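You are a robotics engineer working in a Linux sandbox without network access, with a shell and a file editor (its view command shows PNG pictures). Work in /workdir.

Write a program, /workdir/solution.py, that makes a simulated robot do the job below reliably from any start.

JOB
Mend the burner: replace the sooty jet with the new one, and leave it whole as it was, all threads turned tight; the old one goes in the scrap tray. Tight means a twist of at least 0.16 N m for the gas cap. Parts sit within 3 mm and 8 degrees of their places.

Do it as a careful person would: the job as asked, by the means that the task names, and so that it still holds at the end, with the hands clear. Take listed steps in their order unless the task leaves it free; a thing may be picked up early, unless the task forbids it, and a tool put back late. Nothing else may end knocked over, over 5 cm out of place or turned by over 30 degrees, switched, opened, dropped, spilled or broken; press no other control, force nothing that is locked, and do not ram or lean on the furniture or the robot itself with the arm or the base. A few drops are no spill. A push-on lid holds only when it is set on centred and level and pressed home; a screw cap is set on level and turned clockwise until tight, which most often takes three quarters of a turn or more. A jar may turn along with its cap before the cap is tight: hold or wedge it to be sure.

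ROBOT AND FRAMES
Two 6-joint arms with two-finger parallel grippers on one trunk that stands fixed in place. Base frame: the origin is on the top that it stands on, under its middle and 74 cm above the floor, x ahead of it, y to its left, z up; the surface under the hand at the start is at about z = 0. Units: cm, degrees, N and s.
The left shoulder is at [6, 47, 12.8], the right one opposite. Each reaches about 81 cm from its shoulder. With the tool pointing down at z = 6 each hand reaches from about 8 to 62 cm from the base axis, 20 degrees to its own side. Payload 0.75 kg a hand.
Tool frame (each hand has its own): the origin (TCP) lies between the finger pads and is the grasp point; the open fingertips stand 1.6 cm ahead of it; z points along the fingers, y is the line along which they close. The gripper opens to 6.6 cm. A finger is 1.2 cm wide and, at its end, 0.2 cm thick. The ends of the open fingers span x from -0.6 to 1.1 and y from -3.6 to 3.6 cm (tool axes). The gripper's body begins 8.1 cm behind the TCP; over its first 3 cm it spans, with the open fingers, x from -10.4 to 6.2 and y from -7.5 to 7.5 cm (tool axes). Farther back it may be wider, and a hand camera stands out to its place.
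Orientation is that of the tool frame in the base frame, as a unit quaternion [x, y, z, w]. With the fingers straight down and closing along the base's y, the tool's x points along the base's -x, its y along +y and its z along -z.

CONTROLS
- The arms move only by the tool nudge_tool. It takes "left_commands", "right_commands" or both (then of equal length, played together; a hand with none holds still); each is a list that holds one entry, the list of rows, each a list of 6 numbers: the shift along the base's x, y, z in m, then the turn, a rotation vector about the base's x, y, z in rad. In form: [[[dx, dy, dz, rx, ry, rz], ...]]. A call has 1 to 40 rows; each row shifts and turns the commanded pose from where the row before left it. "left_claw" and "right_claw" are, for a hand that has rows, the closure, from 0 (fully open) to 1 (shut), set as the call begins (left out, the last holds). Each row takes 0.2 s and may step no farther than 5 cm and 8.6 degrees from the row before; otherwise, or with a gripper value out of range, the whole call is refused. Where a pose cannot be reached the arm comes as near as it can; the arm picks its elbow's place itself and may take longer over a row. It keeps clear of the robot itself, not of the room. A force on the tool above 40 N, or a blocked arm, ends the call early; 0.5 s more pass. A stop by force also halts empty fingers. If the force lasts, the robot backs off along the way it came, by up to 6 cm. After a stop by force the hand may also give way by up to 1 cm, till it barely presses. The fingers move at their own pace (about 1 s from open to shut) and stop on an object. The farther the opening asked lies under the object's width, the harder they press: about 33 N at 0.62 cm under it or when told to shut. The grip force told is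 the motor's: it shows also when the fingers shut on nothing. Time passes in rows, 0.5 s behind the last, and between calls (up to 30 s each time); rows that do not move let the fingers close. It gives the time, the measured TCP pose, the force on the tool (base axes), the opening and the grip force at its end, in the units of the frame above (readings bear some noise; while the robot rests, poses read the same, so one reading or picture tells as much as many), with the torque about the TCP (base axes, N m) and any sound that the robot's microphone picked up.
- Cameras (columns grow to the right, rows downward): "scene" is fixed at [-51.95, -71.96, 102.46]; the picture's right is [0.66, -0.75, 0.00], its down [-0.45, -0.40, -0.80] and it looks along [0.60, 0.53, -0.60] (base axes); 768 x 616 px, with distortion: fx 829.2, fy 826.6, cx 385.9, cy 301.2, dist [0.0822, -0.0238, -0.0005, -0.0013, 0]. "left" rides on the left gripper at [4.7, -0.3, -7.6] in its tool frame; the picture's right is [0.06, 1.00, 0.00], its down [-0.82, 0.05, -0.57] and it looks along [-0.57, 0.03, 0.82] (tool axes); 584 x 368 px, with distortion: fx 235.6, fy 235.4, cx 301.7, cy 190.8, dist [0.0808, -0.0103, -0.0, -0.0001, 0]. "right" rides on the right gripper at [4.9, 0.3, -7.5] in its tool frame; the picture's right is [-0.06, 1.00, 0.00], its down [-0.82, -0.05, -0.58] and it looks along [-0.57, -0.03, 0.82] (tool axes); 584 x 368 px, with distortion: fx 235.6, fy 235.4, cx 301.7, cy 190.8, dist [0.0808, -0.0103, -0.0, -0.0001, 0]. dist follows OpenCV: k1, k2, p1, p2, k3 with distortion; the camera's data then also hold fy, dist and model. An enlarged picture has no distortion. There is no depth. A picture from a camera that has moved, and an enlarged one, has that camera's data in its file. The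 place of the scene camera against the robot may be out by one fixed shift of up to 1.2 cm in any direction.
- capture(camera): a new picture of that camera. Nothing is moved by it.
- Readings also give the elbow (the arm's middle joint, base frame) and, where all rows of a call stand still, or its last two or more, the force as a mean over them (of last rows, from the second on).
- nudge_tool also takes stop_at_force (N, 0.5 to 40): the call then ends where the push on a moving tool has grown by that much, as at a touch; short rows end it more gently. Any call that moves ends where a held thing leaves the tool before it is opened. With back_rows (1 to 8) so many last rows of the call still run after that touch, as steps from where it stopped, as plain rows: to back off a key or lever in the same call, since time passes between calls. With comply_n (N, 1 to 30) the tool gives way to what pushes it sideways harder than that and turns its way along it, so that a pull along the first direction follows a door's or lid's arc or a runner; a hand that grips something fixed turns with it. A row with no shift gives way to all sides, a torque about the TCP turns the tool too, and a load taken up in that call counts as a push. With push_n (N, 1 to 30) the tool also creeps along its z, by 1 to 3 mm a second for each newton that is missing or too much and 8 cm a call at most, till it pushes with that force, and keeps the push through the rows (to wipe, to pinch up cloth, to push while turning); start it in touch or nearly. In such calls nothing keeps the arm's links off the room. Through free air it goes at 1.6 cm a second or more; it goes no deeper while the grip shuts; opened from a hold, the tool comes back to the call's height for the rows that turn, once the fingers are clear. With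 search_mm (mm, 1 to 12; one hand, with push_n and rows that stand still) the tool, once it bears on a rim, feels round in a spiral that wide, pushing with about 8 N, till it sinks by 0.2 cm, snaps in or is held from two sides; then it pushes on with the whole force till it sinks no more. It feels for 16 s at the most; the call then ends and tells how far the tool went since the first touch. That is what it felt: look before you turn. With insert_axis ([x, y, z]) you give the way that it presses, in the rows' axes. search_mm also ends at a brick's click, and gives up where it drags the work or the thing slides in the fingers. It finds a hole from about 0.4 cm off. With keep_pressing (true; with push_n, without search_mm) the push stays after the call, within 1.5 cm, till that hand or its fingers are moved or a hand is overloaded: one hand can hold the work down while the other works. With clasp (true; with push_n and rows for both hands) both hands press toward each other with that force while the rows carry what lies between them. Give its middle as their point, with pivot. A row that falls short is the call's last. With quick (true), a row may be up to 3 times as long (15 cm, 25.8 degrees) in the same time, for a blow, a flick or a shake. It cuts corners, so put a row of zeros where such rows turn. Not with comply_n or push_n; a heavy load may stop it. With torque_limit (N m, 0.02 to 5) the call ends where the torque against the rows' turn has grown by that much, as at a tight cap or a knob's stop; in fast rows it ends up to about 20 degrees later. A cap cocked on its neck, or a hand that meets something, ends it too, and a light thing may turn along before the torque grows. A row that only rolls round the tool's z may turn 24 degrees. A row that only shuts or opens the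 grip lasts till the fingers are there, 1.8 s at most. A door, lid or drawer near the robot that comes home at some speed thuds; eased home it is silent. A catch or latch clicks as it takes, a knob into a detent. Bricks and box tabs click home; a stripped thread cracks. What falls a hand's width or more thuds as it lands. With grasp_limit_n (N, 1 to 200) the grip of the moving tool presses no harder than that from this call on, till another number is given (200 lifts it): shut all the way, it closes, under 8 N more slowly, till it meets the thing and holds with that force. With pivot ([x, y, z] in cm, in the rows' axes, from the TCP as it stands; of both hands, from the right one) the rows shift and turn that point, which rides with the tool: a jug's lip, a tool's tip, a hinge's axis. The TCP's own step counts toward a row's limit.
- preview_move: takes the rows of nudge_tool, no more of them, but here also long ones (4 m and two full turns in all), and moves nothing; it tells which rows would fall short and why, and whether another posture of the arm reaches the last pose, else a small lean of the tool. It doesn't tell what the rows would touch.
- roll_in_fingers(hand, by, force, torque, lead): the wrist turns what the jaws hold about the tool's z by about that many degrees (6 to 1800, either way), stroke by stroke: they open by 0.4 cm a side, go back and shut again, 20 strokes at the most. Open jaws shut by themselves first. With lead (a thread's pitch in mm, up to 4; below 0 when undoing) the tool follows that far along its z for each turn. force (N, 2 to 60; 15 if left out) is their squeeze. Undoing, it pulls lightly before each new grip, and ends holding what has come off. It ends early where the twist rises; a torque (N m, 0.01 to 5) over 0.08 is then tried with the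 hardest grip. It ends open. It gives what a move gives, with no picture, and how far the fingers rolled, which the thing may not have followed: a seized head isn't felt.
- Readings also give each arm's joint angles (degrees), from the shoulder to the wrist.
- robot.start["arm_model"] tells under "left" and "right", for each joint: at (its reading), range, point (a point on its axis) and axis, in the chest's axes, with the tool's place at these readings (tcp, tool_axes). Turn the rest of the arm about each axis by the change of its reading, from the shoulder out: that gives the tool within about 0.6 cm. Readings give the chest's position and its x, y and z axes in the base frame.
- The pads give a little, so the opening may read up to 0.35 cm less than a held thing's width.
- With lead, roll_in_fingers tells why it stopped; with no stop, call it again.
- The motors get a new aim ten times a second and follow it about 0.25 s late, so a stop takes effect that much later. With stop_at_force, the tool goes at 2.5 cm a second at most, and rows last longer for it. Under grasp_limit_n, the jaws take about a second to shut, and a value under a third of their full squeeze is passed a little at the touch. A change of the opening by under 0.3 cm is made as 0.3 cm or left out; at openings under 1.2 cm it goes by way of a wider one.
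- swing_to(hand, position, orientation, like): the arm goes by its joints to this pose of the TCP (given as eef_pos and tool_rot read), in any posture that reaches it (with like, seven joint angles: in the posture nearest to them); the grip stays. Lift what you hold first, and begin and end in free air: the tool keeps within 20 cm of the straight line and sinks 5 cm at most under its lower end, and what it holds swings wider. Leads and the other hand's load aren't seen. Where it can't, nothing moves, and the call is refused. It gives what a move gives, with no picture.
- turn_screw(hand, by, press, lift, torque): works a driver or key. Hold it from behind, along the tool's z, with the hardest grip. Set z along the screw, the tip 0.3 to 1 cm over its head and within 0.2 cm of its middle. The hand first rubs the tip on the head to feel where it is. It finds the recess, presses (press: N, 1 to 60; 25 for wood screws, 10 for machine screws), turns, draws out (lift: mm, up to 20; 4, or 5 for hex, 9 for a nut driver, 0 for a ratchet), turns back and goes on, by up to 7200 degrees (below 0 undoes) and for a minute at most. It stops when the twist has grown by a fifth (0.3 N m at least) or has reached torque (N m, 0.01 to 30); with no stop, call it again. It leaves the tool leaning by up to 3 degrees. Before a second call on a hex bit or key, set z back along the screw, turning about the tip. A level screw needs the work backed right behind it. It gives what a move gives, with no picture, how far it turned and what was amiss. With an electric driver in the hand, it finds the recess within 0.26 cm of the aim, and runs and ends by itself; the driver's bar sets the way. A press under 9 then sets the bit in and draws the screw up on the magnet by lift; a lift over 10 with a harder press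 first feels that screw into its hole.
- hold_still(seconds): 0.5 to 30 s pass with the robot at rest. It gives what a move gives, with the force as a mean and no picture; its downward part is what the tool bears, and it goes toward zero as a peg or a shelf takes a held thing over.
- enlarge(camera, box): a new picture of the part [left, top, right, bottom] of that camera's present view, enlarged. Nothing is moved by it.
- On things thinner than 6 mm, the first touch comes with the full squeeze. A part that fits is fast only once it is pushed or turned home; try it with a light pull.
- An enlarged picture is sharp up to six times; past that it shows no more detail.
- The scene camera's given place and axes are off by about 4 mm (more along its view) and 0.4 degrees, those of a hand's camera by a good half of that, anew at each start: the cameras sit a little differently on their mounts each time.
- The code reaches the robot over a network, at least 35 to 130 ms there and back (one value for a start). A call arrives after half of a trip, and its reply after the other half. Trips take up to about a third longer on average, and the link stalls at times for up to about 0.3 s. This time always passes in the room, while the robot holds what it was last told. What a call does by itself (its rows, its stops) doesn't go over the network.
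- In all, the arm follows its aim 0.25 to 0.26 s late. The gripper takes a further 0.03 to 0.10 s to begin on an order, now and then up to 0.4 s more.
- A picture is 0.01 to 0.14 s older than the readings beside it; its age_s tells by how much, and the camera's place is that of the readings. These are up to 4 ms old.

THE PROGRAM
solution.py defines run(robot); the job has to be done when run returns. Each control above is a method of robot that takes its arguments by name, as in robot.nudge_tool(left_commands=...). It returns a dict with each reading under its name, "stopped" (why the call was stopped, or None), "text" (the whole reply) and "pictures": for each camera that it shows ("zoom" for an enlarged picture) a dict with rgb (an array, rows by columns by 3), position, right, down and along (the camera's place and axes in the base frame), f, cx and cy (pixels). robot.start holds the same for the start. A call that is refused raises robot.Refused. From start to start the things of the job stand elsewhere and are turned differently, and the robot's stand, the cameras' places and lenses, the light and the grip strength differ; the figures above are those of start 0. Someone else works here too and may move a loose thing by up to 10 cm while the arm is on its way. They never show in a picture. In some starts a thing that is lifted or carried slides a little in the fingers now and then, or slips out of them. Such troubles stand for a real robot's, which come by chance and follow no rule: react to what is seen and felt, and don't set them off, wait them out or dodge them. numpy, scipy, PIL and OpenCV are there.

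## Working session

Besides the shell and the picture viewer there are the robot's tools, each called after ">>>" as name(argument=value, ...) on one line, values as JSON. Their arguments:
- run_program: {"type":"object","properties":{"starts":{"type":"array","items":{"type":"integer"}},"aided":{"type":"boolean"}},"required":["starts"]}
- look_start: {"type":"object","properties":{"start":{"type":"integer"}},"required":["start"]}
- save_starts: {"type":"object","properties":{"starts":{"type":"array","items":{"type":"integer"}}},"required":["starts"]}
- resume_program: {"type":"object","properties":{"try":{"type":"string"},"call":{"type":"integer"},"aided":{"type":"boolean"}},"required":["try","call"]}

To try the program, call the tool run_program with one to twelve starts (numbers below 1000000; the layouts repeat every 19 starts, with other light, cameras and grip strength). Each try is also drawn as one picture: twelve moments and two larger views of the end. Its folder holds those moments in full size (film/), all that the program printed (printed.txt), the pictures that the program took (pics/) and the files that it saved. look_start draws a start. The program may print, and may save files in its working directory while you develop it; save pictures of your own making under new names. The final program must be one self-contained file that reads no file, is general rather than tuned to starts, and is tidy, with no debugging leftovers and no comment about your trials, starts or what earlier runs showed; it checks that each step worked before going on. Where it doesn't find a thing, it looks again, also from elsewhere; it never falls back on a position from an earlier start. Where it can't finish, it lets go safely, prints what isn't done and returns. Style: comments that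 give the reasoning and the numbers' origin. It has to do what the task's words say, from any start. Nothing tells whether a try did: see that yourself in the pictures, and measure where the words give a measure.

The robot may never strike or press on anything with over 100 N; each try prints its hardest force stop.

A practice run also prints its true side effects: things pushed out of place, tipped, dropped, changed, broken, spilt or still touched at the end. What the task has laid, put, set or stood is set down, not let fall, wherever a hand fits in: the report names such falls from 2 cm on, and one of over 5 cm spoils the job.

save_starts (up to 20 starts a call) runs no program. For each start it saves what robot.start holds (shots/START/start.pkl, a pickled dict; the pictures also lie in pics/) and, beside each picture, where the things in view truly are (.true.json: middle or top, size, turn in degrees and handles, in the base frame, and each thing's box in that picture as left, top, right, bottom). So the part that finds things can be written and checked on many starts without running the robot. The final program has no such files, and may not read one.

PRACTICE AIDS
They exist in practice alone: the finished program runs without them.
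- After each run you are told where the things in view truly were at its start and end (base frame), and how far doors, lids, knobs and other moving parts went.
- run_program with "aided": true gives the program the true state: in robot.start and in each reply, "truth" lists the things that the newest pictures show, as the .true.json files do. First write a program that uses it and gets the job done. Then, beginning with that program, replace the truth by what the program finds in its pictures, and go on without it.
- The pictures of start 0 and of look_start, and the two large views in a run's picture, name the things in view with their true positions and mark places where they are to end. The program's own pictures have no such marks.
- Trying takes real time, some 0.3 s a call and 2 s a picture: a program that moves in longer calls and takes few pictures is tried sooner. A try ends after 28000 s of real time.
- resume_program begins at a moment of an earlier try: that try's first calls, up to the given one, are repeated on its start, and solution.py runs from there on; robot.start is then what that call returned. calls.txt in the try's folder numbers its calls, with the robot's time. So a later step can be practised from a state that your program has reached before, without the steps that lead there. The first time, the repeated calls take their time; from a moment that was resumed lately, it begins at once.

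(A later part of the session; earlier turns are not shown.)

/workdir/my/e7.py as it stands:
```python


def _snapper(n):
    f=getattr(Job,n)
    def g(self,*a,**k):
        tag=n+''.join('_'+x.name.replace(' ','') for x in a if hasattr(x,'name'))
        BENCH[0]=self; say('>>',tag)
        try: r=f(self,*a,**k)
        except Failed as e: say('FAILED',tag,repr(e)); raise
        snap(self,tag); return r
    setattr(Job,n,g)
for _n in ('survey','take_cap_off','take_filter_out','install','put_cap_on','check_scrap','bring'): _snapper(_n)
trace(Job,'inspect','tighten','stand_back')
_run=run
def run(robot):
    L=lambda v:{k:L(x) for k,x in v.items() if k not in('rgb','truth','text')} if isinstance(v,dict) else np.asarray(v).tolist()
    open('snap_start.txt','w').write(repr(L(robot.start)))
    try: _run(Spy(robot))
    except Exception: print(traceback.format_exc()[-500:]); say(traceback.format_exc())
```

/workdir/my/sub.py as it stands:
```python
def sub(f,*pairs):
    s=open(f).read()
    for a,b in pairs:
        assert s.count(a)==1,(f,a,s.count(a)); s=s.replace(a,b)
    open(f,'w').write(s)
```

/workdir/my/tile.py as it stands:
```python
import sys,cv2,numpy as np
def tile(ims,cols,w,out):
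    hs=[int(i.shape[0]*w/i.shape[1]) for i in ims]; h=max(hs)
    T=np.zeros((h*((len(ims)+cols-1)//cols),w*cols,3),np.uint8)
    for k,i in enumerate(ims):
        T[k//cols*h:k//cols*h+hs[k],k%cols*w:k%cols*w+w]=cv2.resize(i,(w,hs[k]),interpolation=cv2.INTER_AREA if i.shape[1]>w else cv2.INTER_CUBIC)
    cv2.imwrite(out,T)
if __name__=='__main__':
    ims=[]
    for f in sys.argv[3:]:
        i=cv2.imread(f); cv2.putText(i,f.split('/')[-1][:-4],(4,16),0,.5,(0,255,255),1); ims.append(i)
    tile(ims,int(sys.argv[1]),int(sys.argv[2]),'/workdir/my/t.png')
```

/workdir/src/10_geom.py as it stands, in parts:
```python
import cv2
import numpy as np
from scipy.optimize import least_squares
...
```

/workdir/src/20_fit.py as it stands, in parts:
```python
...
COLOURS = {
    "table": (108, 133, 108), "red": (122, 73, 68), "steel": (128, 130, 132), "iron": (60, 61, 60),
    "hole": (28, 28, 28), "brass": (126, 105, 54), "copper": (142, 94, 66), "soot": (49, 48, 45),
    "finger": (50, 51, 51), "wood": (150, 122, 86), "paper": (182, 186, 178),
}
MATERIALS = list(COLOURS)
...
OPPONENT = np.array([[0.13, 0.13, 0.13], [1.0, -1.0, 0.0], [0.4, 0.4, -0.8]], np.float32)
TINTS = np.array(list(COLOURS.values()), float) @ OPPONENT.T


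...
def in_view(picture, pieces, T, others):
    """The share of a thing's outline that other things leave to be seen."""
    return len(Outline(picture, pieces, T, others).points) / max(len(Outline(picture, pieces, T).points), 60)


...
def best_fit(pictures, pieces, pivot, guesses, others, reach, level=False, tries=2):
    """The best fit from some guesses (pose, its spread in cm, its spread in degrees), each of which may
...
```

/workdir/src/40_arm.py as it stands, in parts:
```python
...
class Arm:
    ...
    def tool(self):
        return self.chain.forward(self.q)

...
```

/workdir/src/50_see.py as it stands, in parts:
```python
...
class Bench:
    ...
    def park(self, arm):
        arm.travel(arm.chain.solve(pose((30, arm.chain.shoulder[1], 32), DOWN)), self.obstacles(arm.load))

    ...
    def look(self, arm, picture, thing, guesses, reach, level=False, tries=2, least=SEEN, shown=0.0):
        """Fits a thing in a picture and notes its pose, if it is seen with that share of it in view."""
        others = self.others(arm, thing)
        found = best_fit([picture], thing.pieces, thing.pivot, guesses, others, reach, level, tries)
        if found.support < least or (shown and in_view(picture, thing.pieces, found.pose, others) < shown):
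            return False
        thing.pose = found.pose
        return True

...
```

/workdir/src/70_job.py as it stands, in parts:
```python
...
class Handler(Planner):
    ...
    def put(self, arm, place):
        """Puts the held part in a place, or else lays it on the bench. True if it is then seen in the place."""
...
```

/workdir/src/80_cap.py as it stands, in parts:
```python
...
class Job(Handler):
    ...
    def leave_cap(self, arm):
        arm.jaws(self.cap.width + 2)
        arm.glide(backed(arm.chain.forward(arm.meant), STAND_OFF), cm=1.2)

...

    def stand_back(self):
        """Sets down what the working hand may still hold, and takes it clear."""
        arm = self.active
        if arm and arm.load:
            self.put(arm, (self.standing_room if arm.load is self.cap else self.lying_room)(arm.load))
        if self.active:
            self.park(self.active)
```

```bash
cd /workdir/my && export OMP_NUM_THREADS=1 && cat > p2.py <<'E'
from sub import sub
sub('/workdir/src/10_geom.py',('import cv2\n','from copy import copy\n\nimport cv2\n'))
sub('/workdir/src/20_fit.py',
('''TINTS = np.array(list(COLOURS.values()), float) @ OPPONENT.T
''','''# Each material in the light, then each in the hand's shade.
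TINTS = np.array([light * np.array(rgb) for light in (1, 0.7) for rgb in COLOURS.values()]) @ OPPONENT.T


def shaded(piece):
    piece = copy(piece)
    piece.material += len(MATERIALS)
    return piece
'''))
sub('/workdir/src/50_see.py',
('''        others = self.others(arm, thing)
        found = best_fit([picture], thing.pieces, thing.pivot, guesses, others, reach, level, tries)
        if found.support < least or (shown and in_view(picture, thing.pieces, found.pose, others) < shown):
''','''        pieces = [shaded(piece) for piece in thing.pieces] if thing is arm.load else thing.pieces
        others = self.others(arm, thing)
        found = best_fit([picture], pieces, thing.pivot, guesses, others, reach, level, tries)
        if found.support < least or (shown and in_view(picture, pieces, found.pose, others) < shown):
'''))
sub('/workdir/src/80_cap.py',
('''    def stand_back(self):
        """Sets down what the working hand may still hold, and takes it clear."""
        arm = self.active
        if arm and arm.load:
            self.put(arm, (self.standing_room if arm.load is self.cap else self.lying_room)(arm.load))
        if self.active:
            self.park(self.active)
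''','''    def stand_back(self):
        """Sets down or lets go of what the working hand may still hold, and takes it clear."""
        arm = self.active
        if arm and arm.load:
            self.put(arm, (self.standing_room if arm.load is self.cap else self.lying_room)(arm.load))
        elif arm and np.linalg.norm(arm.tool[:3, 3] - self.cap.middle) < 3:
            self.leave_cap(arm)
        if self.active:
            self.park(self.active)
'''))
E
python3 p2.py; cd ..; my/build.sh my/dbg.py src/90_run.py my/e7.py; cat runs/019_start12/printed.txt; ls runs/019_start12 | grep -v '^fit' | head -30
```

```text
1733 solution.py
The burner is mended, and the sooty jet lies in the scrap tray.
calls.txt
film
film.png
log.txt
pics
printed.txt
snap_bring_gascap.txt
snap_bring_gasfilter.txt
snap_bring_newjet.txt
snap_bring_sootyjet.txt
snap_check_scrap.txt
snap_install_gascap.txt
snap_install_gasfilter.txt
snap_install_newjet.txt
snap_put_cap_on.txt
snap_start.txt
snap_survey.txt
snap_take_cap_off.txt
snap_take_filter_out.txt
solution.py
```

>>> run_program(starts=[0,4,5,6,7,8], aided=true)

```text
start 0: the program ran to its end; ended at 559 s after 291 calls; force stops 0; side effects: none; picture: runs/020_start0/film.png
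truly, at the start (base frame, cm): new jet middle [24.2, -4.5, 1.0], turned 98.0 degrees; gas cap middle [27.0, 2.0, 15.8], turned -90.0 degrees; scrap tray top [27.0, 38.0, 0.4], turned -90.0 degrees; leaflet middle [52.1, 1.7, 13.3], turned -92.0 degrees; scrap tray middle [27.0, 38.0, 1.4], turned -90.0 degrees
truly, at the end (base frame, cm): gas cap middle [27.0, 2.0, 15.8], turned 61.0 degrees; sooty jet middle [27.3, 38.0, 1.0], turned 172.0 degrees; scrap tray top [27.0, 38.0, 0.4], turned -90.0 degrees; scrap tray middle [27.0, 38.0, 1.4], turned -90.0 degrees
The burner is mended, and the sooty jet lies in the scrap tray.

start 4: the program ran to its end; ended at 505 s after 259 calls; force stops 0; side effects: none; picture: runs/020_start4/film.png
truly, at the start (base frame, cm): new jet middle [27.9, -34.2, 0.6], turned 101.0 degrees; gas cap middle [22.0, -13.0, 15.8], turned -90.0 degrees; scrap tray top [22.0, 23.0, 0.4], turned -90.0 degrees; leaflet middle [57.2, -23.5, 13.3], turned -81.0 degrees; scrap tray middle [22.0, 23.0, 1.4], turned -90.0 degrees
truly, at the end (base frame, cm): gas cap middle [22.0, -13.0, 15.8], turned 45.0 degrees; sooty jet middle [22.3, 22.9, 1.0], turned 171.0 degrees; scrap tray top [22.0, 23.0, 0.4], turned -90.0 degrees; scrap tray middle [22.0, 23.0, 1.4], turned -90.0 degrees; leaflet middle [57.2, -23.5, 13.3], turned -81.0 degrees
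truly, parts that move: ball valve lever turns from 90 (shut) to 0 (open) degrees: 0 at the start, 0 to 0 on the way, 0 at the end
The burner is mended, and the sooty jet lies in the scrap tray.

start 5: the program ran to its end; ended at 486 s after 255 calls; force stops 0; side effects: none; picture: runs/020_start5/film.png
truly, at the start (base frame, cm): new jet middle [20.7, -24.9, 0.6], turned 25.0 degrees; gas cap middle [22.0, -13.0, 15.8], turned -90.0 degrees; scrap tray top [22.0, 23.0, 0.4], turned -90.0 degrees; scrap tray middle [22.0, 23.0, 1.4], turned -90.0 degrees
truly, at the end (base frame, cm): gas cap middle [22.0, -13.0, 15.8], turned 87.0 degrees; sooty jet middle [22.3, 23.1, 1.0], turned 172.0 degrees; scrap tray top [22.0, 23.0, 0.4], turned -90.0 degrees; scrap tray middle [22.0, 23.0, 1.4], turned -90.0 degrees
truly, parts that move: ball valve lever turns from 90 (shut) to 0 (open) degrees: 0 at the start, 0 to 0 on the way, 0 at the end
The burner is mended, and the sooty jet lies in the scrap tray.

start 6: the program ran to its end; ended at 548 s after 296 calls; force stops 0; side effects: none; picture: runs/020_start6/film.png
truly, at the start (base frame, cm): new jet middle [10.7, -13.2, 0.6], turned -139.0 degrees; gas cap middle [27.0, 2.0, 15.8], turned -90.0 degrees; scrap tray top [27.0, 38.0, 0.4], turned -90.0 degrees; scrap tray middle [27.0, 38.0, 1.4], turned -90.0 degrees; leaflet middle [58.7, -0.1, 13.3], turned -70.0 degrees
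truly, at the end (base frame, cm): gas cap middle [27.0, 2.0, 15.8], turned 68.0 degrees; sooty jet middle [27.0, 38.4, 1.0], turned -101.0 degrees; scrap tray top [27.0, 38.0, 0.4], turned -90.0 degrees; scrap tray middle [27.0, 38.0, 1.4], turned -90.0 degrees
truly, parts that move: ball valve lever turns from 90 (shut) to 0 (open) degrees: 0 at the start, 0 to 0 on the way, 0 at the end
The burner is mended, and the sooty jet lies in the scrap tray.

start 7: the program ran to its end; ended at 367 s after 207 calls; force stops 0; side effects: none; picture: runs/020_start7/film.png
truly, at the start (base frame, cm): new jet middle [23.8, -16.6, 0.6], turned -12.0 degrees; gas cap middle [22.0, -3.0, 15.8], turned -90.0 degrees; scrap tray top [22.0, 33.0, 0.4], turned -90.0 degrees; leaflet middle [50.3, -7.2, 13.3], turned -80.0 degrees; scrap tray middle [22.0, 33.0, 1.4], turned -90.0 degrees
truly, at the end (base frame, cm): new jet middle [23.8, -16.6, 0.6], turned -12.0 degrees; gas filter middle [22.0, -31.0, 4.8], turned -120.0 degrees; gas cap middle [45.6, -42.9, 3.1], turned -24.0 degrees; sooty jet middle [22.0, -3.0, 12.8], turned -89.0 degrees; scrap tray middle [22.0, 33.0, 1.4], turned -90.0 degrees; ball valve lever middle [63.3, -57.0, 4.8], turned to 0.0 degrees (shut 90.0, open 0.0)
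truly, parts that move: ball valve lever turns from 90 (shut) to 0 (open) degrees: 0 at the start, 0 to 0 on the way, 0 at the end
Stopped because the gas filter is not to be found. Not done: stand the filter in the rack; lay the sooty jet in the scrap tray; fit the new jet; fit the filter; screw the gas cap on tight; check the scrap tray.

start 8: the program ran to its end; ended at 505 s after 262 calls; force stops 0; side effects: none; picture: runs/020_start8/film.png
truly, at the start (base frame, cm): new jet middle [13.1, -28.0, 0.6], turned -112.0 degrees; gas cap middle [27.0, 2.0, 15.8], turned -90.0 degrees; scrap tray top [27.0, 38.0, 0.4], turned -90.0 degrees; scrap tray middle [27.0, 38.0, 1.4], turned -90.0 degrees
truly, at the end (base frame, cm): gas cap middle [27.0, 2.0, 15.8], turned 32.0 degrees; sooty jet middle [26.9, 38.4, 1.0], turned -101.0 degrees; scrap tray top [27.0, 38.0, 0.4], turned -90.0 degrees; scrap tray middle [27.0, 38.0, 1.4], turned -90.0 degrees
truly, parts that move: ball valve lever turns from 90 (shut) to 0 (open) degrees: 0 at the start, 0 to 0 on the way, 0 at the end
The burner is mended, and the sooty jet lies in the scrap tray.
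```

```bash
cd /workdir && python3 my/sum.py runs/020_start{0,4,5,6,8} | cut -c1-170; echo; grep -n "take_filter_out" runs/020_start7/log.txt | head -2; awk '/>> take_filter_out/{f=1} f' runs/020_start7/log.txt | cut -c1-200 | head -70
```

```text
===== runs/020_start0
 110.9 #76 SNAP survey
 282.8 #154   grasp left slant -90 spread 1.40 lean 22 side 14 [-75.  53.  46.  16.  97.   4.] 
 292.5 #157   fit41 NEW_JET sup 0.74 at [24.28 -4.77  0.91] moved [-0.14 -0.29 -0.01]
 305.1 #161   fit42 NEW_JET sup 0.77 at [24.3  -4.64  0.91] moved [0.02 0.13 0.  ]
 420.6 #217     nudge l 2 {'push_n': 6, 'search_mm': 3, } F [ 0. -6.  3.] Tz 0.08 op 3.06 STOP  2 : it sank and bears again, or is held from two sides the left tool went 
 422.0 #218     hold_ l 0 {'seconds': 0.8} F [ 1. -5.  2.] Tz 0.09 op 3.06 
 508.3 #249     nudge l 40 {'torque_limit': 0.1} F [ 2. -5.  3.] Tz -0.24 op 3.06 STOP  27 : the torque grew by the amount asked
   tighten Tz 0.17 0.27 0.23 0.24 0.31 0.28 0.29 0.29 0.31 0.31 0.33 0.33 0.38 0.35 0.38 0.34 0.36 0.37 0.35 0.36 0.38 0.48
   cap yaw 77.0@16.4 117.0@16.2 118.0@16.2 148.0@16.1 -177.0@16.0 -175.0@16.0 -123.0@15.8 76.0@15.8 75.0@15.8 74.0@15.8 73.0@15.8 72.0@15.8 71.0@15.8 70.0@15.8 69.0@15.8 
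 552.3 #285 > seek scrap tray
===== runs/020_start4
  80.3 #51 SNAP survey
 377.4 #195     nudge r 2 {'push_n': 6, 'search_mm': 3, } F [ 0.  0. -0.] Tz -0.01 op 3.04 STOP  2 : it sank and bears again, or is held from two sides the right tool wen
 378.8 #196     hold_ r 0 {'seconds': 0.8} F [-0.  0.  1.] Tz 0.0 op 3.04 
 453.0 #225     nudge r 40 {'torque_limit': 0.1} F [1. 3. 2.] Tz -0.09 op 3.08 STOP  34 : the torque grew by the amount asked
   tighten Tz 0.21 0.31 0.31 0.33 0.38 0.35 0.32 0.36 0.34 0.37 0.33 0.36 0.55
   cap yaw 46.0@16.4 47.0@16.4 88.0@16.2 89.0@16.2 129.0@16.1 130.0@16.1 171.0@16.0 173.0@16.0 -142.0@15.8 54.0@15.8 53.0@15.8 52.0@15.8 51.0@15.8 50.0@15.8 49.0@15.8 48.
 494.4 #252 > seek scrap tray
 501.1 #257   fit65 TRAY sup 0.76 at [22.69 22.93  1.7 ] moved [-0.51  3.33  0.2 ]
===== runs/020_start5
  91.7 #56 SNAP survey
 224.4 #120   fit34 OLD_JET sup 0.72 at [ 21.68 -12.91  12.61] moved [ 0.06  0.11 -0.22]
 437.9 #220     nudge r 40 {'torque_limit': 0.1} F [-2. -4. -5.] Tz -0.1 op 3.16 STOP  27 : the torque grew by the amount asked
   tighten Tz 0.21 0.23 0.23 0.26 0.24 0.24 0.29 0.31 0.27 0.3 0.29 0.26 0.23 0.21 0.18
   cap yaw 80.0@16.4 81.0@16.4 125.0@16.2 165.0@16.1 166.0@16.1 -152.0@16.0 -112.0@15.8 94.0@15.8 93.0@15.8 92.0@15.8 91.0@15.8 90.0@15.8 89.0@15.8 88.0@15.8 87.0@15.8
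 475.7 #248 > seek scrap tray
 482.5 #253   fit67 TRAY sup 0.72 at [21.55 23.24  1.73] moved [-0.85  2.84  0.23]
===== runs/020_start6
  41.7 #25   fit9 fingers sup 0.76 at [ 21.09 -26.52  27.17] moved [ 0.89  0.96 -1.41]
  97.6 #67 SNAP survey
 288.2 #155     nudge r 20  F [2. 1. 2.] Tz 0.06 op 0.0 STOP  6 : the held thing left the tool
 289.6 #156     hold_ r 0 {'seconds': 0.8} F [2. 1. 1.] Tz 0.09 op 0.0 
 289.6 #156 > find_again new jet
 289.6 #156 > seek new jet
 349.6 #192   fit61 NEW_JET sup 0.69 at [27.65  1.51 12.88] moved [-0.17  0.04  0.08]
 363.9 #201   fit64 NEW_JET sup 0.76 at [27.76  1.54 12.84] moved [ 0.1   0.03 -0.04]
 490.2 #251     nudge l 40 {'torque_limit': 0.1} F [ 4. -9.  4.] Tz -0.18 op 3.17 STOP  29 : the torque grew by the amount asked
   tighten Tz 0.12 0.25 0.22 0.26 0.27 0.21 0.26 0.31 0.26 0.28 0.34 0.24 0.37 0.33 0.37 0.42 0.29 0.43 0.32 0.39 0.43 0.35 0.38 0.26 0.2
   cap yaw 83.0@16.4 123.0@16.2 160.0@16.1 162.0@16.1 -148.0@16.0 -116.0@15.8 -115.0@15.8 83.0@15.8 82.0@15.8 81.0@15.8 80.0@15.8 79.0@15.8 78.0@15.8 77.0@15.8 76.0@15.8 
 539.3 #290 > seek scrap tray
===== runs/020_start8
  82.8 #55 SNAP survey
 322.3 #177   fit57 FILTER sup 0.77 at [27.65  1.83 15.74] moved [ 0.02 -0.05  0.03]
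 444.2 #220     nudge l 40 {'torque_limit': 0.1} F [ 1. -3.  2.] Tz -0.15 op 3.1 STOP  38 : the torque grew by the amount asked
   tighten Tz 0.27 0.25 0.28 0.27 0.28 0.3 0.29 0.32 0.37 0.36 0.35 0.35 0.33 0.36 0.36 0.38 0.4 0.37 0.32 0.38 0.46
   cap yaw 91.0@16.4 92.0@16.4 133.0@16.3 134.0@16.3 179.0@16.1 -142.0@16.0 -141.0@16.0 -91.0@15.9 -90.0@15.9 46.0@15.8 45.0@15.8 44.0@15.8 43.0@15.8 42.0@15.8 41.0@15.8 
 495.7 #256 > seek scrap tray

175: 207.8 #103 >> take_filter_out
316: 364.2 #206 FAILED take_filter_out Failed('the gas filter is not to be found')
 207.8 #103 >> take_filter_out
 207.8 #103 >> bring_gasfilter
 207.8 #103 > pick gas filter
 207.8 #103   grasp right slant -0 spread 1.80 lean 0 side 0 [70. 23. 69. -1. 89. -4.] 
 214.6 #104     nudge r 21  F [ -8. -23. -11.] Tz -0.01 op 5.01 
 214.6 #104   travel miss [-0.21 -0.1   0.29  0.19  0.05 -0.34]
 215.8 #105     nudge r 2 {'right_claw': 0.49} F [ -7. -22. -11.] Tz -0.04 op 3.43 
 215.8 #106     truth gas filter [22.0, -3.0, 15.7] -90.0 0
 215.8 #106   fit31 BURNER sup 0.95 at [21.89 -2.7  13.89] moved [-0.05 -0.05  0.01] rot [0.  0.2 0.1] z [ 0. -0.  1.] 0.2s
 215.8 #107   fit32 OLD_JET sup 0.97 at [21.92 -2.67 12.78] moved [-0.01 -0.01  0.  ] rot [-0.2  0.2  0.3] z [0. 0. 1.] 0.1s
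 215.8 #108   fit33 FILTER sup 1.00 at [21.93 -2.65 15.7 ] moved [-0.01  0.   -0.01] rot [0.3 0.2 0.1] z [ 0. -0.  1.] 0.1s
 219.6 #109     nudge r 12  F [ 8. 22.  6.] Tz -0.02 op 3.43 
 223.0 #110     nudge r 14  F [ 7. 22.  5.] Tz 0.02 op 3.43 
 226.3 #111     nudge r 14  F [ 7. 22.  4.] Tz -0.02 op 3.43 
 226.3 #111   home_in 0.12 [ 0.02  0.08 -0.34] [ 0.12 -0.03 -0.17] [ 0.02  0.07 -0.03] rot [ 0.1 -0.1 -0. ]
 227.8 #112     truth gas filter [22.1, -3.0, 15.8] -90.0 1
 227.8 #112     truth sooty jet [22.0, -3.0, 12.8] -90.0 1
 227.8 #112     nudge r 2 {'right_claw': 1.0} F [1. 5. 1.] Tz 0.0 op 1.43 
 229.8 #113     truth gas filter [22.1, -3.1, 16.8] -90.0 1
 229.8 #113     truth sooty jet [22.0, -3.0, 12.8] -89.0 0
 229.8 #113     nudge r 7  F [ -2.  -2. -10.] Tz -0.01 op 1.43 
 229.8 #113   glide miss [ 0.04  0.01  0.09  0.   -0.2   0.01]
 231.3 #114     truth gas filter [22.1, -3.2, 19.5] -90.0 1
 231.3 #114     nudge r 5  F [ -7. -20. -11.] Tz -0.02 op 1.43 
 231.3 #114   glide miss [ 0.06 -0.17  0.1  -0.16 -0.19  0.01]
 231.3 #114 > put right
 235.2 #115     truth gas filter [22.1, -31.2, 8.5] -120.0 1
 235.2 #115     nudge r 15  F [ 9. 11. -1.] Tz 0.01 op 1.43 
 235.2 #115   travel miss [ 0.07 -0.2   0.36  0.55 -0.39  0.18]
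 235.2 #116   fit34 RACK sup 1.00 at [ 22.22 -35.68   4.32] moved [-0.04 -0.1  -0.06] rot [ 0.   0.1 -0.1] z [ 0. -0.  1.] 0.1s
 235.2 #117   fit35 FILTER sup 1.00 at [ 22.33 -30.75   8.51] moved [0.04 0.03 0.09] rot [-0.1  1.3 -2.7] z [ 0.02 -0.01  1.  ] 0.1s
 235.2 #117 > insert right
 238.0 #118     truth gas filter [22.0, -31.1, 6.1] -120.0 2
 238.0 #118     nudge r 9  F [-0.  2.  7.] Tz -0.07 op 1.43 
 240.8 #119     truth gas filter [21.9, -31.0, 5.9] -120.0 1
 240.8 #119     nudge r 11  F [0. 1. 8.] Tz -0.11 op 1.43 
 243.6 #120     truth gas filter [22.0, -31.0, 5.9] -120.0 2
 243.6 #120     nudge r 11  F [-0.  2.  8.] Tz -0.09 op 1.4 
 243.6 #120   home_in 0.08 [ 0.05 -0.02  0.35] [-0.14  0.06  0.1 ] [-0.01  0.06  0.12] rot [ 0.2  0.1 -0.1]
 245.2 #121     truth gas filter [22.0, -31.0, 4.8] -120.0 2
 245.2 #121     nudge r 5  F [0. 1. 8.] Tz -0.07 op 1.4 
 245.2 #121   glide miss [ 0.01  0.03  0.11  0.38 -0.03  0.01]
 247.4 #122     truth gas filter [22.0, -31.0, 4.8] -120.0 0
 247.4 #122     nudge r 2 {'right_claw': 0.49} F [ 0. -0. -3.] Tz -0.05 op 3.4 
 249.5 #123     nudge r 7  F [  1.   1. -11.] Tz 0.04 op 3.4 
 249.5 #123   glide miss [ 0.   -0.09 -0.24 -0.46  0.4   0.  ]
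 249.5 #124   fit36 RACK sup 0.98 at [ 22.27 -35.55   4.33] moved [ 0.01  0.02 -0.04] rot [ 0.   0.  -0.1] z [-0. -0.  1.] 0.1s
 249.5 #125   fit37 FILTER sup 0.53 at [ 22.21 -30.57   4.78] moved [ 0.01 -0.01 -0.02] rot [ 0.   0.  -1.3] z [ 0. -0.  1.] 0.2s
 249.5 #125 > find_again gas filter
 251.5 #126     nudge r 4  F [ 2.  2. -9.] Tz 0.07 op 3.4 
 251.5 #126   travel miss [ 0.02 -0.08 -0.29 -0.46  0.45 -0.16]
 251.5 #127   fit38 RACK sup 0.97 at [ 22.22 -35.63   4.29] moved [-0.04 -0.05 -0.08] rot [ 0.   0.  -0.2] z [ 0. -0.  1.] 0.1s
 251.5 #128   fit39 FILTER sup 0.60 at [ 22.22 -30.58   4.77] moved [ 0.02 -0.02 -0.02] rot [ 0.1 -0.  -1.2] z [-0. -0.  1.] 0.2s
 251.5 #128 > seek gas filter
 254.4 #130     nudge r 7  F [ 2.  2. -9.] Tz 0.06 op 3.4 
 254.4 #130   travel miss [-0.25  0.04 -0.19  0.06  0.18 -0.02]
 256.8 #132     nudge r 8  F [ -5. -11.  -6.] Tz -0.01 op 3.4 
 256.8 #132   travel miss [-0.06 -0.16 -0.11  0.16 -0.02  0.02]
 258.8 #134     nudge r 6  F [-11.  -9.  -8.] Tz 0.02 op 3.4 
 258.8 #134   travel miss [ 0.17  0.08 -0.08 -0.08 -0.12  0.08]
 261.6 #136     nudge r 9  F [ -1. -14. -10.] Tz 0.02 op 3.4 
 261.6 #136   travel miss [-0.01 -0.19  0.1   0.11  0.05  0.04]
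 261.6 #138   fit40 FILTER sup 0.21 at [19.61 -5.88  0.78] moved [ 0.41 -0.28 -0.  ] rot [  -0.4   -0.2 -124.1] z [-0.56 -0.83  0.01] 0.4s
 265.1 #139     nudge r 11  F [10. 13.  5.] Tz -0.24 op 3.4 
 265.1 #139   travel miss [ 0.07 -0.04  0.31  0.06  0.18  0.06]
 268.3 #141     nudge r 12  F [ -8. -18.  -9.] Tz -0.02 op 3.4 
 268.3 #141   travel miss [-0.11 -0.06 -0.2  -0.12 -0.02 -0.06]
 268.3 #143   fit41 FILTER sup 0.30 at [19.08 -7.92  0.76] moved [-0.12  0.08 -0.02] rot [0.1 3.8 0.2] z [ 1.    0.   -0.07] 0.4s
 268.3 #143 > park right
 273.1 #144     nudge r 17  F [12.  1.  9.] Tz 0.01 op 3.4 
```

```bash
cd /workdir && awk '/>> put_cap_on/{f=1} f' runs/020_start5/log.txt | awk '/> turn_cap/{f=1} f' | cut -c1-150 | head -90
```

```text
 360.4 #197 > turn_cap
 360.4 #197 > over_cap
 366.8 #198     nudge r 26  F [ -4. -12.  -7.] Tz -0.01 op 5.0 
 366.8 #198   travel miss [ 0.08 -0.11  0.03 -0.27  0.03 -0.04]
 368.0 #199     nudge r 2 {'right_claw': 0.0} F [ -5. -11.  -7.] Tz 0.02 op 6.6 
 368.0 #200   fit63 BURNER sup 0.96 at [ 21.66 -12.96  13.93] moved [0.02 0.06 0.05] rot [ 0.1 -0.   0.1] z [-0. -0.  1.] 0.2s
 371.2 #201     nudge r 11  F [-0.  2.  6.] Tz -0.04 op 6.6 
 375.0 #202     nudge r 16  F [-0.  3.  6.] Tz -0.05 op 6.6 
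 375.0 #202   home_in 0.08 [ 0.08 -0.04  0.1 ] [-0.05 -0.05  0.01] rot [ 0.1  0.1 -0.1]
 377.6 #203     truth gas cap [22.0, -13.0, 16.4] 81.0 0
 377.6 #203     nudge r 2 {'right_claw': 1.0, 'grasp_limit_n': 16} F [1. 4. 8.] Tz -0.08 op 3.13 
 382.2 #204     truth gas cap [22.0, -13.0, 16.2] 125.0 0
 382.2 #204     nudge r 16 {'torque_limit': 0.1} F [0. 1. 5.] Tz 0.05 op 3.09 
 383.6 #205     nudge r 2 {'right_claw': 0.21} F [1. 2. 5.] Tz 0.02 op 5.27 
 387.5 #206     nudge r 16  F [0. 2. 4.] Tz -0.02 op 5.27 
 389.5 #207     nudge r 2 {'right_claw': 1.0, 'grasp_limit_n': 16} F [-0.  2.  4.] Tz 0.0 op 3.13 
 394.9 #208     truth gas cap [22.0, -13.0, 16.1] 165.0 0
 394.9 #208     nudge r 16 {'torque_limit': 0.1} F [1. 2. 2.] Tz 0.04 op 3.13 
 396.1 #209     nudge r 2 {'right_claw': 0.21} F [1. 3. 4.] Tz 0.05 op 5.24 
 399.9 #210     nudge r 16  F [-2. -4. -1.] Tz -0.01 op 5.24 
 401.9 #211     truth gas cap [22.0, -13.0, 16.1] 166.0 0
 401.9 #211     nudge r 2 {'right_claw': 1.0, 'grasp_limit_n': 16} F [-0.  2.  4.] Tz -0.02 op 3.16 
 407.7 #212     truth gas cap [22.0, -13.0, 16.0] -152.0 0
 407.7 #212     nudge r 16 {'torque_limit': 0.1} F [1. 7. 6.] Tz 0.02 op 3.16 
 408.9 #213     nudge r 2 {'right_claw': 0.21} F [-0. -0.  2.] Tz 0.05 op 5.24 
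 412.8 #214     nudge r 16  F [-2. -4. -2.] Tz 0.02 op 5.24 
 414.8 #215     nudge r 2 {'right_claw': 1.0, 'grasp_limit_n': 16} F [-1. -1.  1.] Tz -0.03 op 3.06 
 421.8 #216     truth gas cap [22.0, -13.0, 15.8] -112.0 0
 421.8 #216     nudge r 16 {'torque_limit': 0.1} F [ 1. -0.  2.] Tz 0.04 op 3.06 
 423.0 #217     nudge r 2 {'right_claw': 0.21} F [-0.  0.  1.] Tz 0.04 op 5.27 
 426.8 #218     nudge r 16  F [-2. -0.  1.] Tz -0.01 op 5.27 
 428.8 #219     nudge r 2 {'right_claw': 1.0, 'grasp_limit_n': 16} F [-2. -2. -0.] Tz 0.01 op 3.16 
 437.9 #220     truth gas cap [22.0, -13.0, 15.8] 94.0 0
 437.9 #220     nudge r 40 {'torque_limit': 0.1} F [-2. -4. -5.] Tz -0.1 op 3.16 STOP stopped in row 27 (right hand): the torque grew by the amount as
 439.3 #221     nudge r 2 {'right_claw': 0.21} F [ 0. -1. -2.] Tz -0.07 op 5.27 
 441.3 #222     nudge r 7  F [ 0.  0. -8.] Tz 0.02 op 5.27 
 441.3 #222   glide miss [ 0.   -0.03 -0.04 -0.1  -0.31  0.67]
 441.3 #222 > inspect gas cap
 444.2 #223     nudge r 11  F [3. 8. 5.] Tz -0.07 op 5.27 
 444.2 #223   travel miss [-0.09 -0.02  0.1  -0.15 -0.8   0.31]
 444.2 #224   fit64 BURNER sup 0.97 at [ 21.62 -13.06  13.74] moved [-0.02 -0.05 -0.14] rot [-0.  0.  0.] z [0. 0. 1.] 0.1s
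 444.2 #225   fit65 CAP sup 0.95 at [ 21.61 -13.05  15.84] moved [-0.    0.01  0.01] rot [-0.   0.   1.9] z [0. 0. 1.] 0.1s
 444.2 #225 > tighten
 444.2 #225 > over_cap
 447.2 #226     nudge r 9  F [ -4. -14.  -7.] Tz 0.06 op 5.27 
 447.2 #226   travel miss [ 0.1  -0.   -0.15 -0.03  0.2  -0.08]
 448.4 #227     nudge r 2 {'right_claw': 0.0} F [ -4. -12.  -6.] Tz 0.06 op 6.56 
 448.4 #228   fit66 BURNER sup 0.97 at [ 21.63 -13.01  13.92] moved [-0.01  0.01  0.04] rot [-0.1  0.1  0. ] z [0. 0. 1.] 0.2s
 451.6 #229     nudge r 11  F [1. 2. 7.] Tz -0.07 op 6.56 
 455.4 #230     nudge r 16  F [1. 3. 6.] Tz -0.07 op 6.56 
 455.4 #230   home_in 0.08 [ 0.07  0.05 -0.11] [ 0.04 -0.04  0.01] rot [-0.2  0.2  0.1]
 457.1 #231     nudge r 2 {'right_claw': 1.0} F [-1.  2.  6.] Tz -0.09 op 3.13 
 458.1 #232     nudge r 2  F [-1. -3.  3.] Tz 0.21 op 3.13 
 459.1 #233     truth gas cap [22.0, -13.0, 15.8] 93.0 0
 459.1 #233     nudge r 2  F [-1. -4.  2.] Tz 0.23 op 3.13 
 460.1 #234     nudge r 2  F [0. 2. 8.] Tz 0.23 op 3.13 
 461.2 #235     truth gas cap [22.0, -13.0, 15.8] 92.0 0
 461.2 #235     nudge r 2  F [2. 1. 8.] Tz 0.26 op 3.13 
 462.2 #236     truth gas cap [22.0, -13.0, 15.8] 91.0 0
 462.2 #236     nudge r 2  F [0. 1. 7.] Tz 0.24 op 3.13 
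 463.2 #237     truth gas cap [22.0, -13.0, 15.8] 90.0 0
 463.2 #237     nudge r 2  F [1. 3. 8.] Tz 0.24 op 3.13 
 464.2 #238     nudge r 2  F [0. 2. 7.] Tz 0.29 op 3.13 
 465.2 #239     truth gas cap [22.0, -13.0, 15.8] 89.0 0
 465.2 #239     nudge r 2  F [-0.  1.  8.] Tz 0.31 op 3.13 
 466.2 #240     truth gas cap [22.0, -13.0, 15.8] 88.0 0
 466.2 #240     nudge r 2  F [2. 2. 7.] Tz 0.27 op 3.13 
 467.2 #241     truth gas cap [22.0, -13.0, 15.8] 87.0 0
 467.2 #241     nudge r 2  F [-0.  1.  6.] Tz 0.3 op 3.13 
 468.2 #242     nudge r 2  F [0. 2. 7.] Tz 0.29 op 3.13 
 469.2 #243     nudge r 2  F [-1. -5.  2.] Tz 0.26 op 3.13 
 470.2 #244     nudge r 2  F [0. 2. 6.] Tz 0.23 op 3.13 
 471.2 #245     nudge r 2  F [0. 2. 7.] Tz 0.21 op 3.13 
 472.3 #246     nudge r 2  F [1. 2. 8.] Tz 0.18 op 3.13 
 473.5 #247     nudge r 2 {'right_claw': 0.21} F [1. 3. 4.] Tz 0.01 op 5.24 
 475.7 #248     nudge r 8  F [ 0.  0. -7.] Tz -0.01 op 5.24 
 475.7 #248   glide miss [ 0.01 -0.02  0.02 -0.11 -0.23  0.29]
 475.7 #248 SNAP put_cap_on
 475.7 #248 >> check_scrap
 475.7 #248 > seek scrap tray
 475.7 #249 > park right
 479.7 #250     nudge r 15  F [11.  2.  7.] Tz 0.03 op 5.24 
 479.7 #250   travel miss [-0.12  0.05  0.01  0.04 -0.23 -0.03]
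 482.5 #251     nudge l 11  F [ 6. -6. 10.] Tz 0.02 op 3.43 
 482.5 #251   travel miss [-0.12 -0.11 -0.03 -0.69 -0.14 -0.06]
 482.5 #253   fit67 TRAY sup 0.72 at [21.55 23.24  1.73] moved [-0.85  2.84  0.23] rot [ 0.  -0.1  0.9] z [-0. -0.  1.] 0.2s
 482.5 #254   fit68 OLD_JET sup 0.97 at [21.85 23.34  1.2 ] moved [-0.06 -0.01 -0.02] rot [0.5 0.  0.2] z [0.04 0.99 0.16] 0.1s
 482.5 #254 SNAP check_scrap
 482.5 #254 > stand_back
 482.5 #254 > park left
```

```bash
cd /workdir && python3 my/tile.py 2 700 runs/020_start7/fit037a_FILTER.jpg runs/020_start7/fit039a_FILTER.jpg
```

```text
(no output)
```

View /workdir/my/t.png

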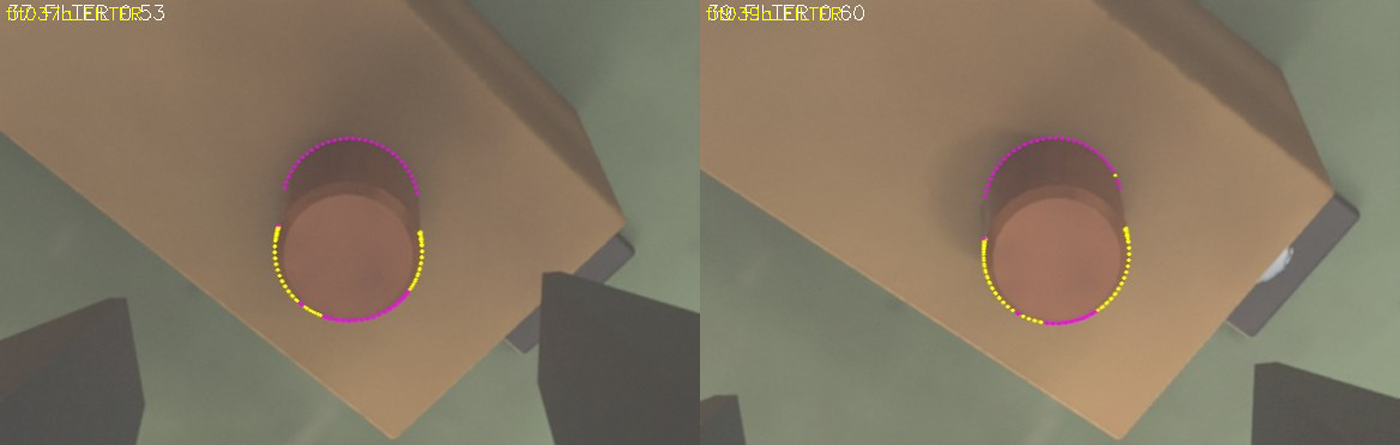

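```bash
cd /workdir && cat > my/t30.py <<'E'
import re,glob
for run in sorted(glob.glob('/workdir/runs/0[12][089]_*')):
    try: L=open(run+'/log.txt').read().split('\n')
    except: continue
    ph=None; out={}
    for l in L:
        if '>> take_cap_off' in l: ph='off'
        if '>> put_cap_on' in l: ph='on'
        m=re.search(r'nudge (.) 16 (\S*).* Tz (\S+) op (\S+)',l)
        if m and ph and ('torque' in l or float(m[4])>5.1 and float(m[4])<5.4 or 2.9<float(m[4])<3.3):
            out.setdefault(ph+('_open' if float(m[4])>4 else '_shut'),[]).append(m[3]); side=m[1]
    if len(out)==4: print(run[14:],side,*[f"| {k} {' '.join(v[:5])}" for k,v in out.items()])
E
python3 my/t30.py
```

```text
018_start1 l | off_shut -0.02 -0.07 -0.02 -0.05 0.01 | off_open 0.0 -0.02 0.06 0.0 | on_shut 0.01 0.03 0.03 0.0 | on_open -0.03 -0.09 -0.07 0.03
018_start10 l | off_shut -0.06 -0.07 -0.08 -0.11 -0.02 | off_open 0.03 0.03 0.04 0.02 | on_shut 0.09 0.05 0.08 0.05 | on_open -0.04 -0.04 -0.01 -0.03 -0.4
018_start2 r | off_shut -0.05 -0.03 -0.08 -0.05 -0.03 | off_open 0.09 0.1 0.03 0.04 | on_shut 0.1 0.0 0.05 0.08 | on_open -0.04 -0.06 -0.01 -0.07 0.02
018_start3 l | off_shut -0.06 -0.12 -0.09 -0.06 0.0 | off_open -0.01 0.03 0.02 0.01 | on_shut 0.05 0.03 0.09 0.05 | on_open -0.03 -0.01 0.02 -0.01 -0.1
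019_start12 r | off_shut -0.04 -0.03 -0.03 -0.12 0.0 | off_open 0.02 0.01 0.01 0.06 | on_shut 0.03 0.06 0.11 0.09 | on_open -0.04 -0.03 -0.02 -0.05
019_start9 r | off_shut -0.08 -0.08 -0.09 -0.06 -0.02 | off_open 0.05 0.04 0.02 0.03 | on_shut 0.08 0.08 0.06 0.07 | on_open -0.07 -0.04 -0.01 -0.01
020_start0 l | off_shut -0.09 -0.07 -0.13 -0.07 -0.06 | off_open 0.03 0.05 0.03 0.04 | on_shut 0.05 0.09 0.07 0.08 | on_open -0.03 -0.01 -0.05 -0.04
020_start4 r | off_shut -0.08 -0.11 -0.09 -0.1 -0.04 | off_open 0.0 -0.02 0.06 0.06 | on_shut 0.08 0.08 0.1 0.1 | on_open -0.05 -0.06 -0.05 0.0
020_start5 r | off_shut -0.06 -0.08 -0.13 0.0 -0.04 | off_open 0.06 0.02 0.04 0.02 | on_shut 0.05 0.04 0.02 0.04 | on_open -0.02 -0.01 0.02 -0.01
020_start6 l | off_shut -0.07 -0.07 -0.07 -0.13 -0.04 | off_open 0.05 0.0 -0.02 0.01 | on_shut 0.08 0.11 0.12 0.09 | on_open -0.01 -0.05 -0.01 -0.03
020_start8 l | off_shut -0.04 -0.09 -0.11 -0.07 -0.03 | off_open 0.09 0.04 0.03 0.06 | on_shut 0.09 0.06 0.06 0.09 | on_open -0.07 -0.03 -0.04 0.0 -0.01
```

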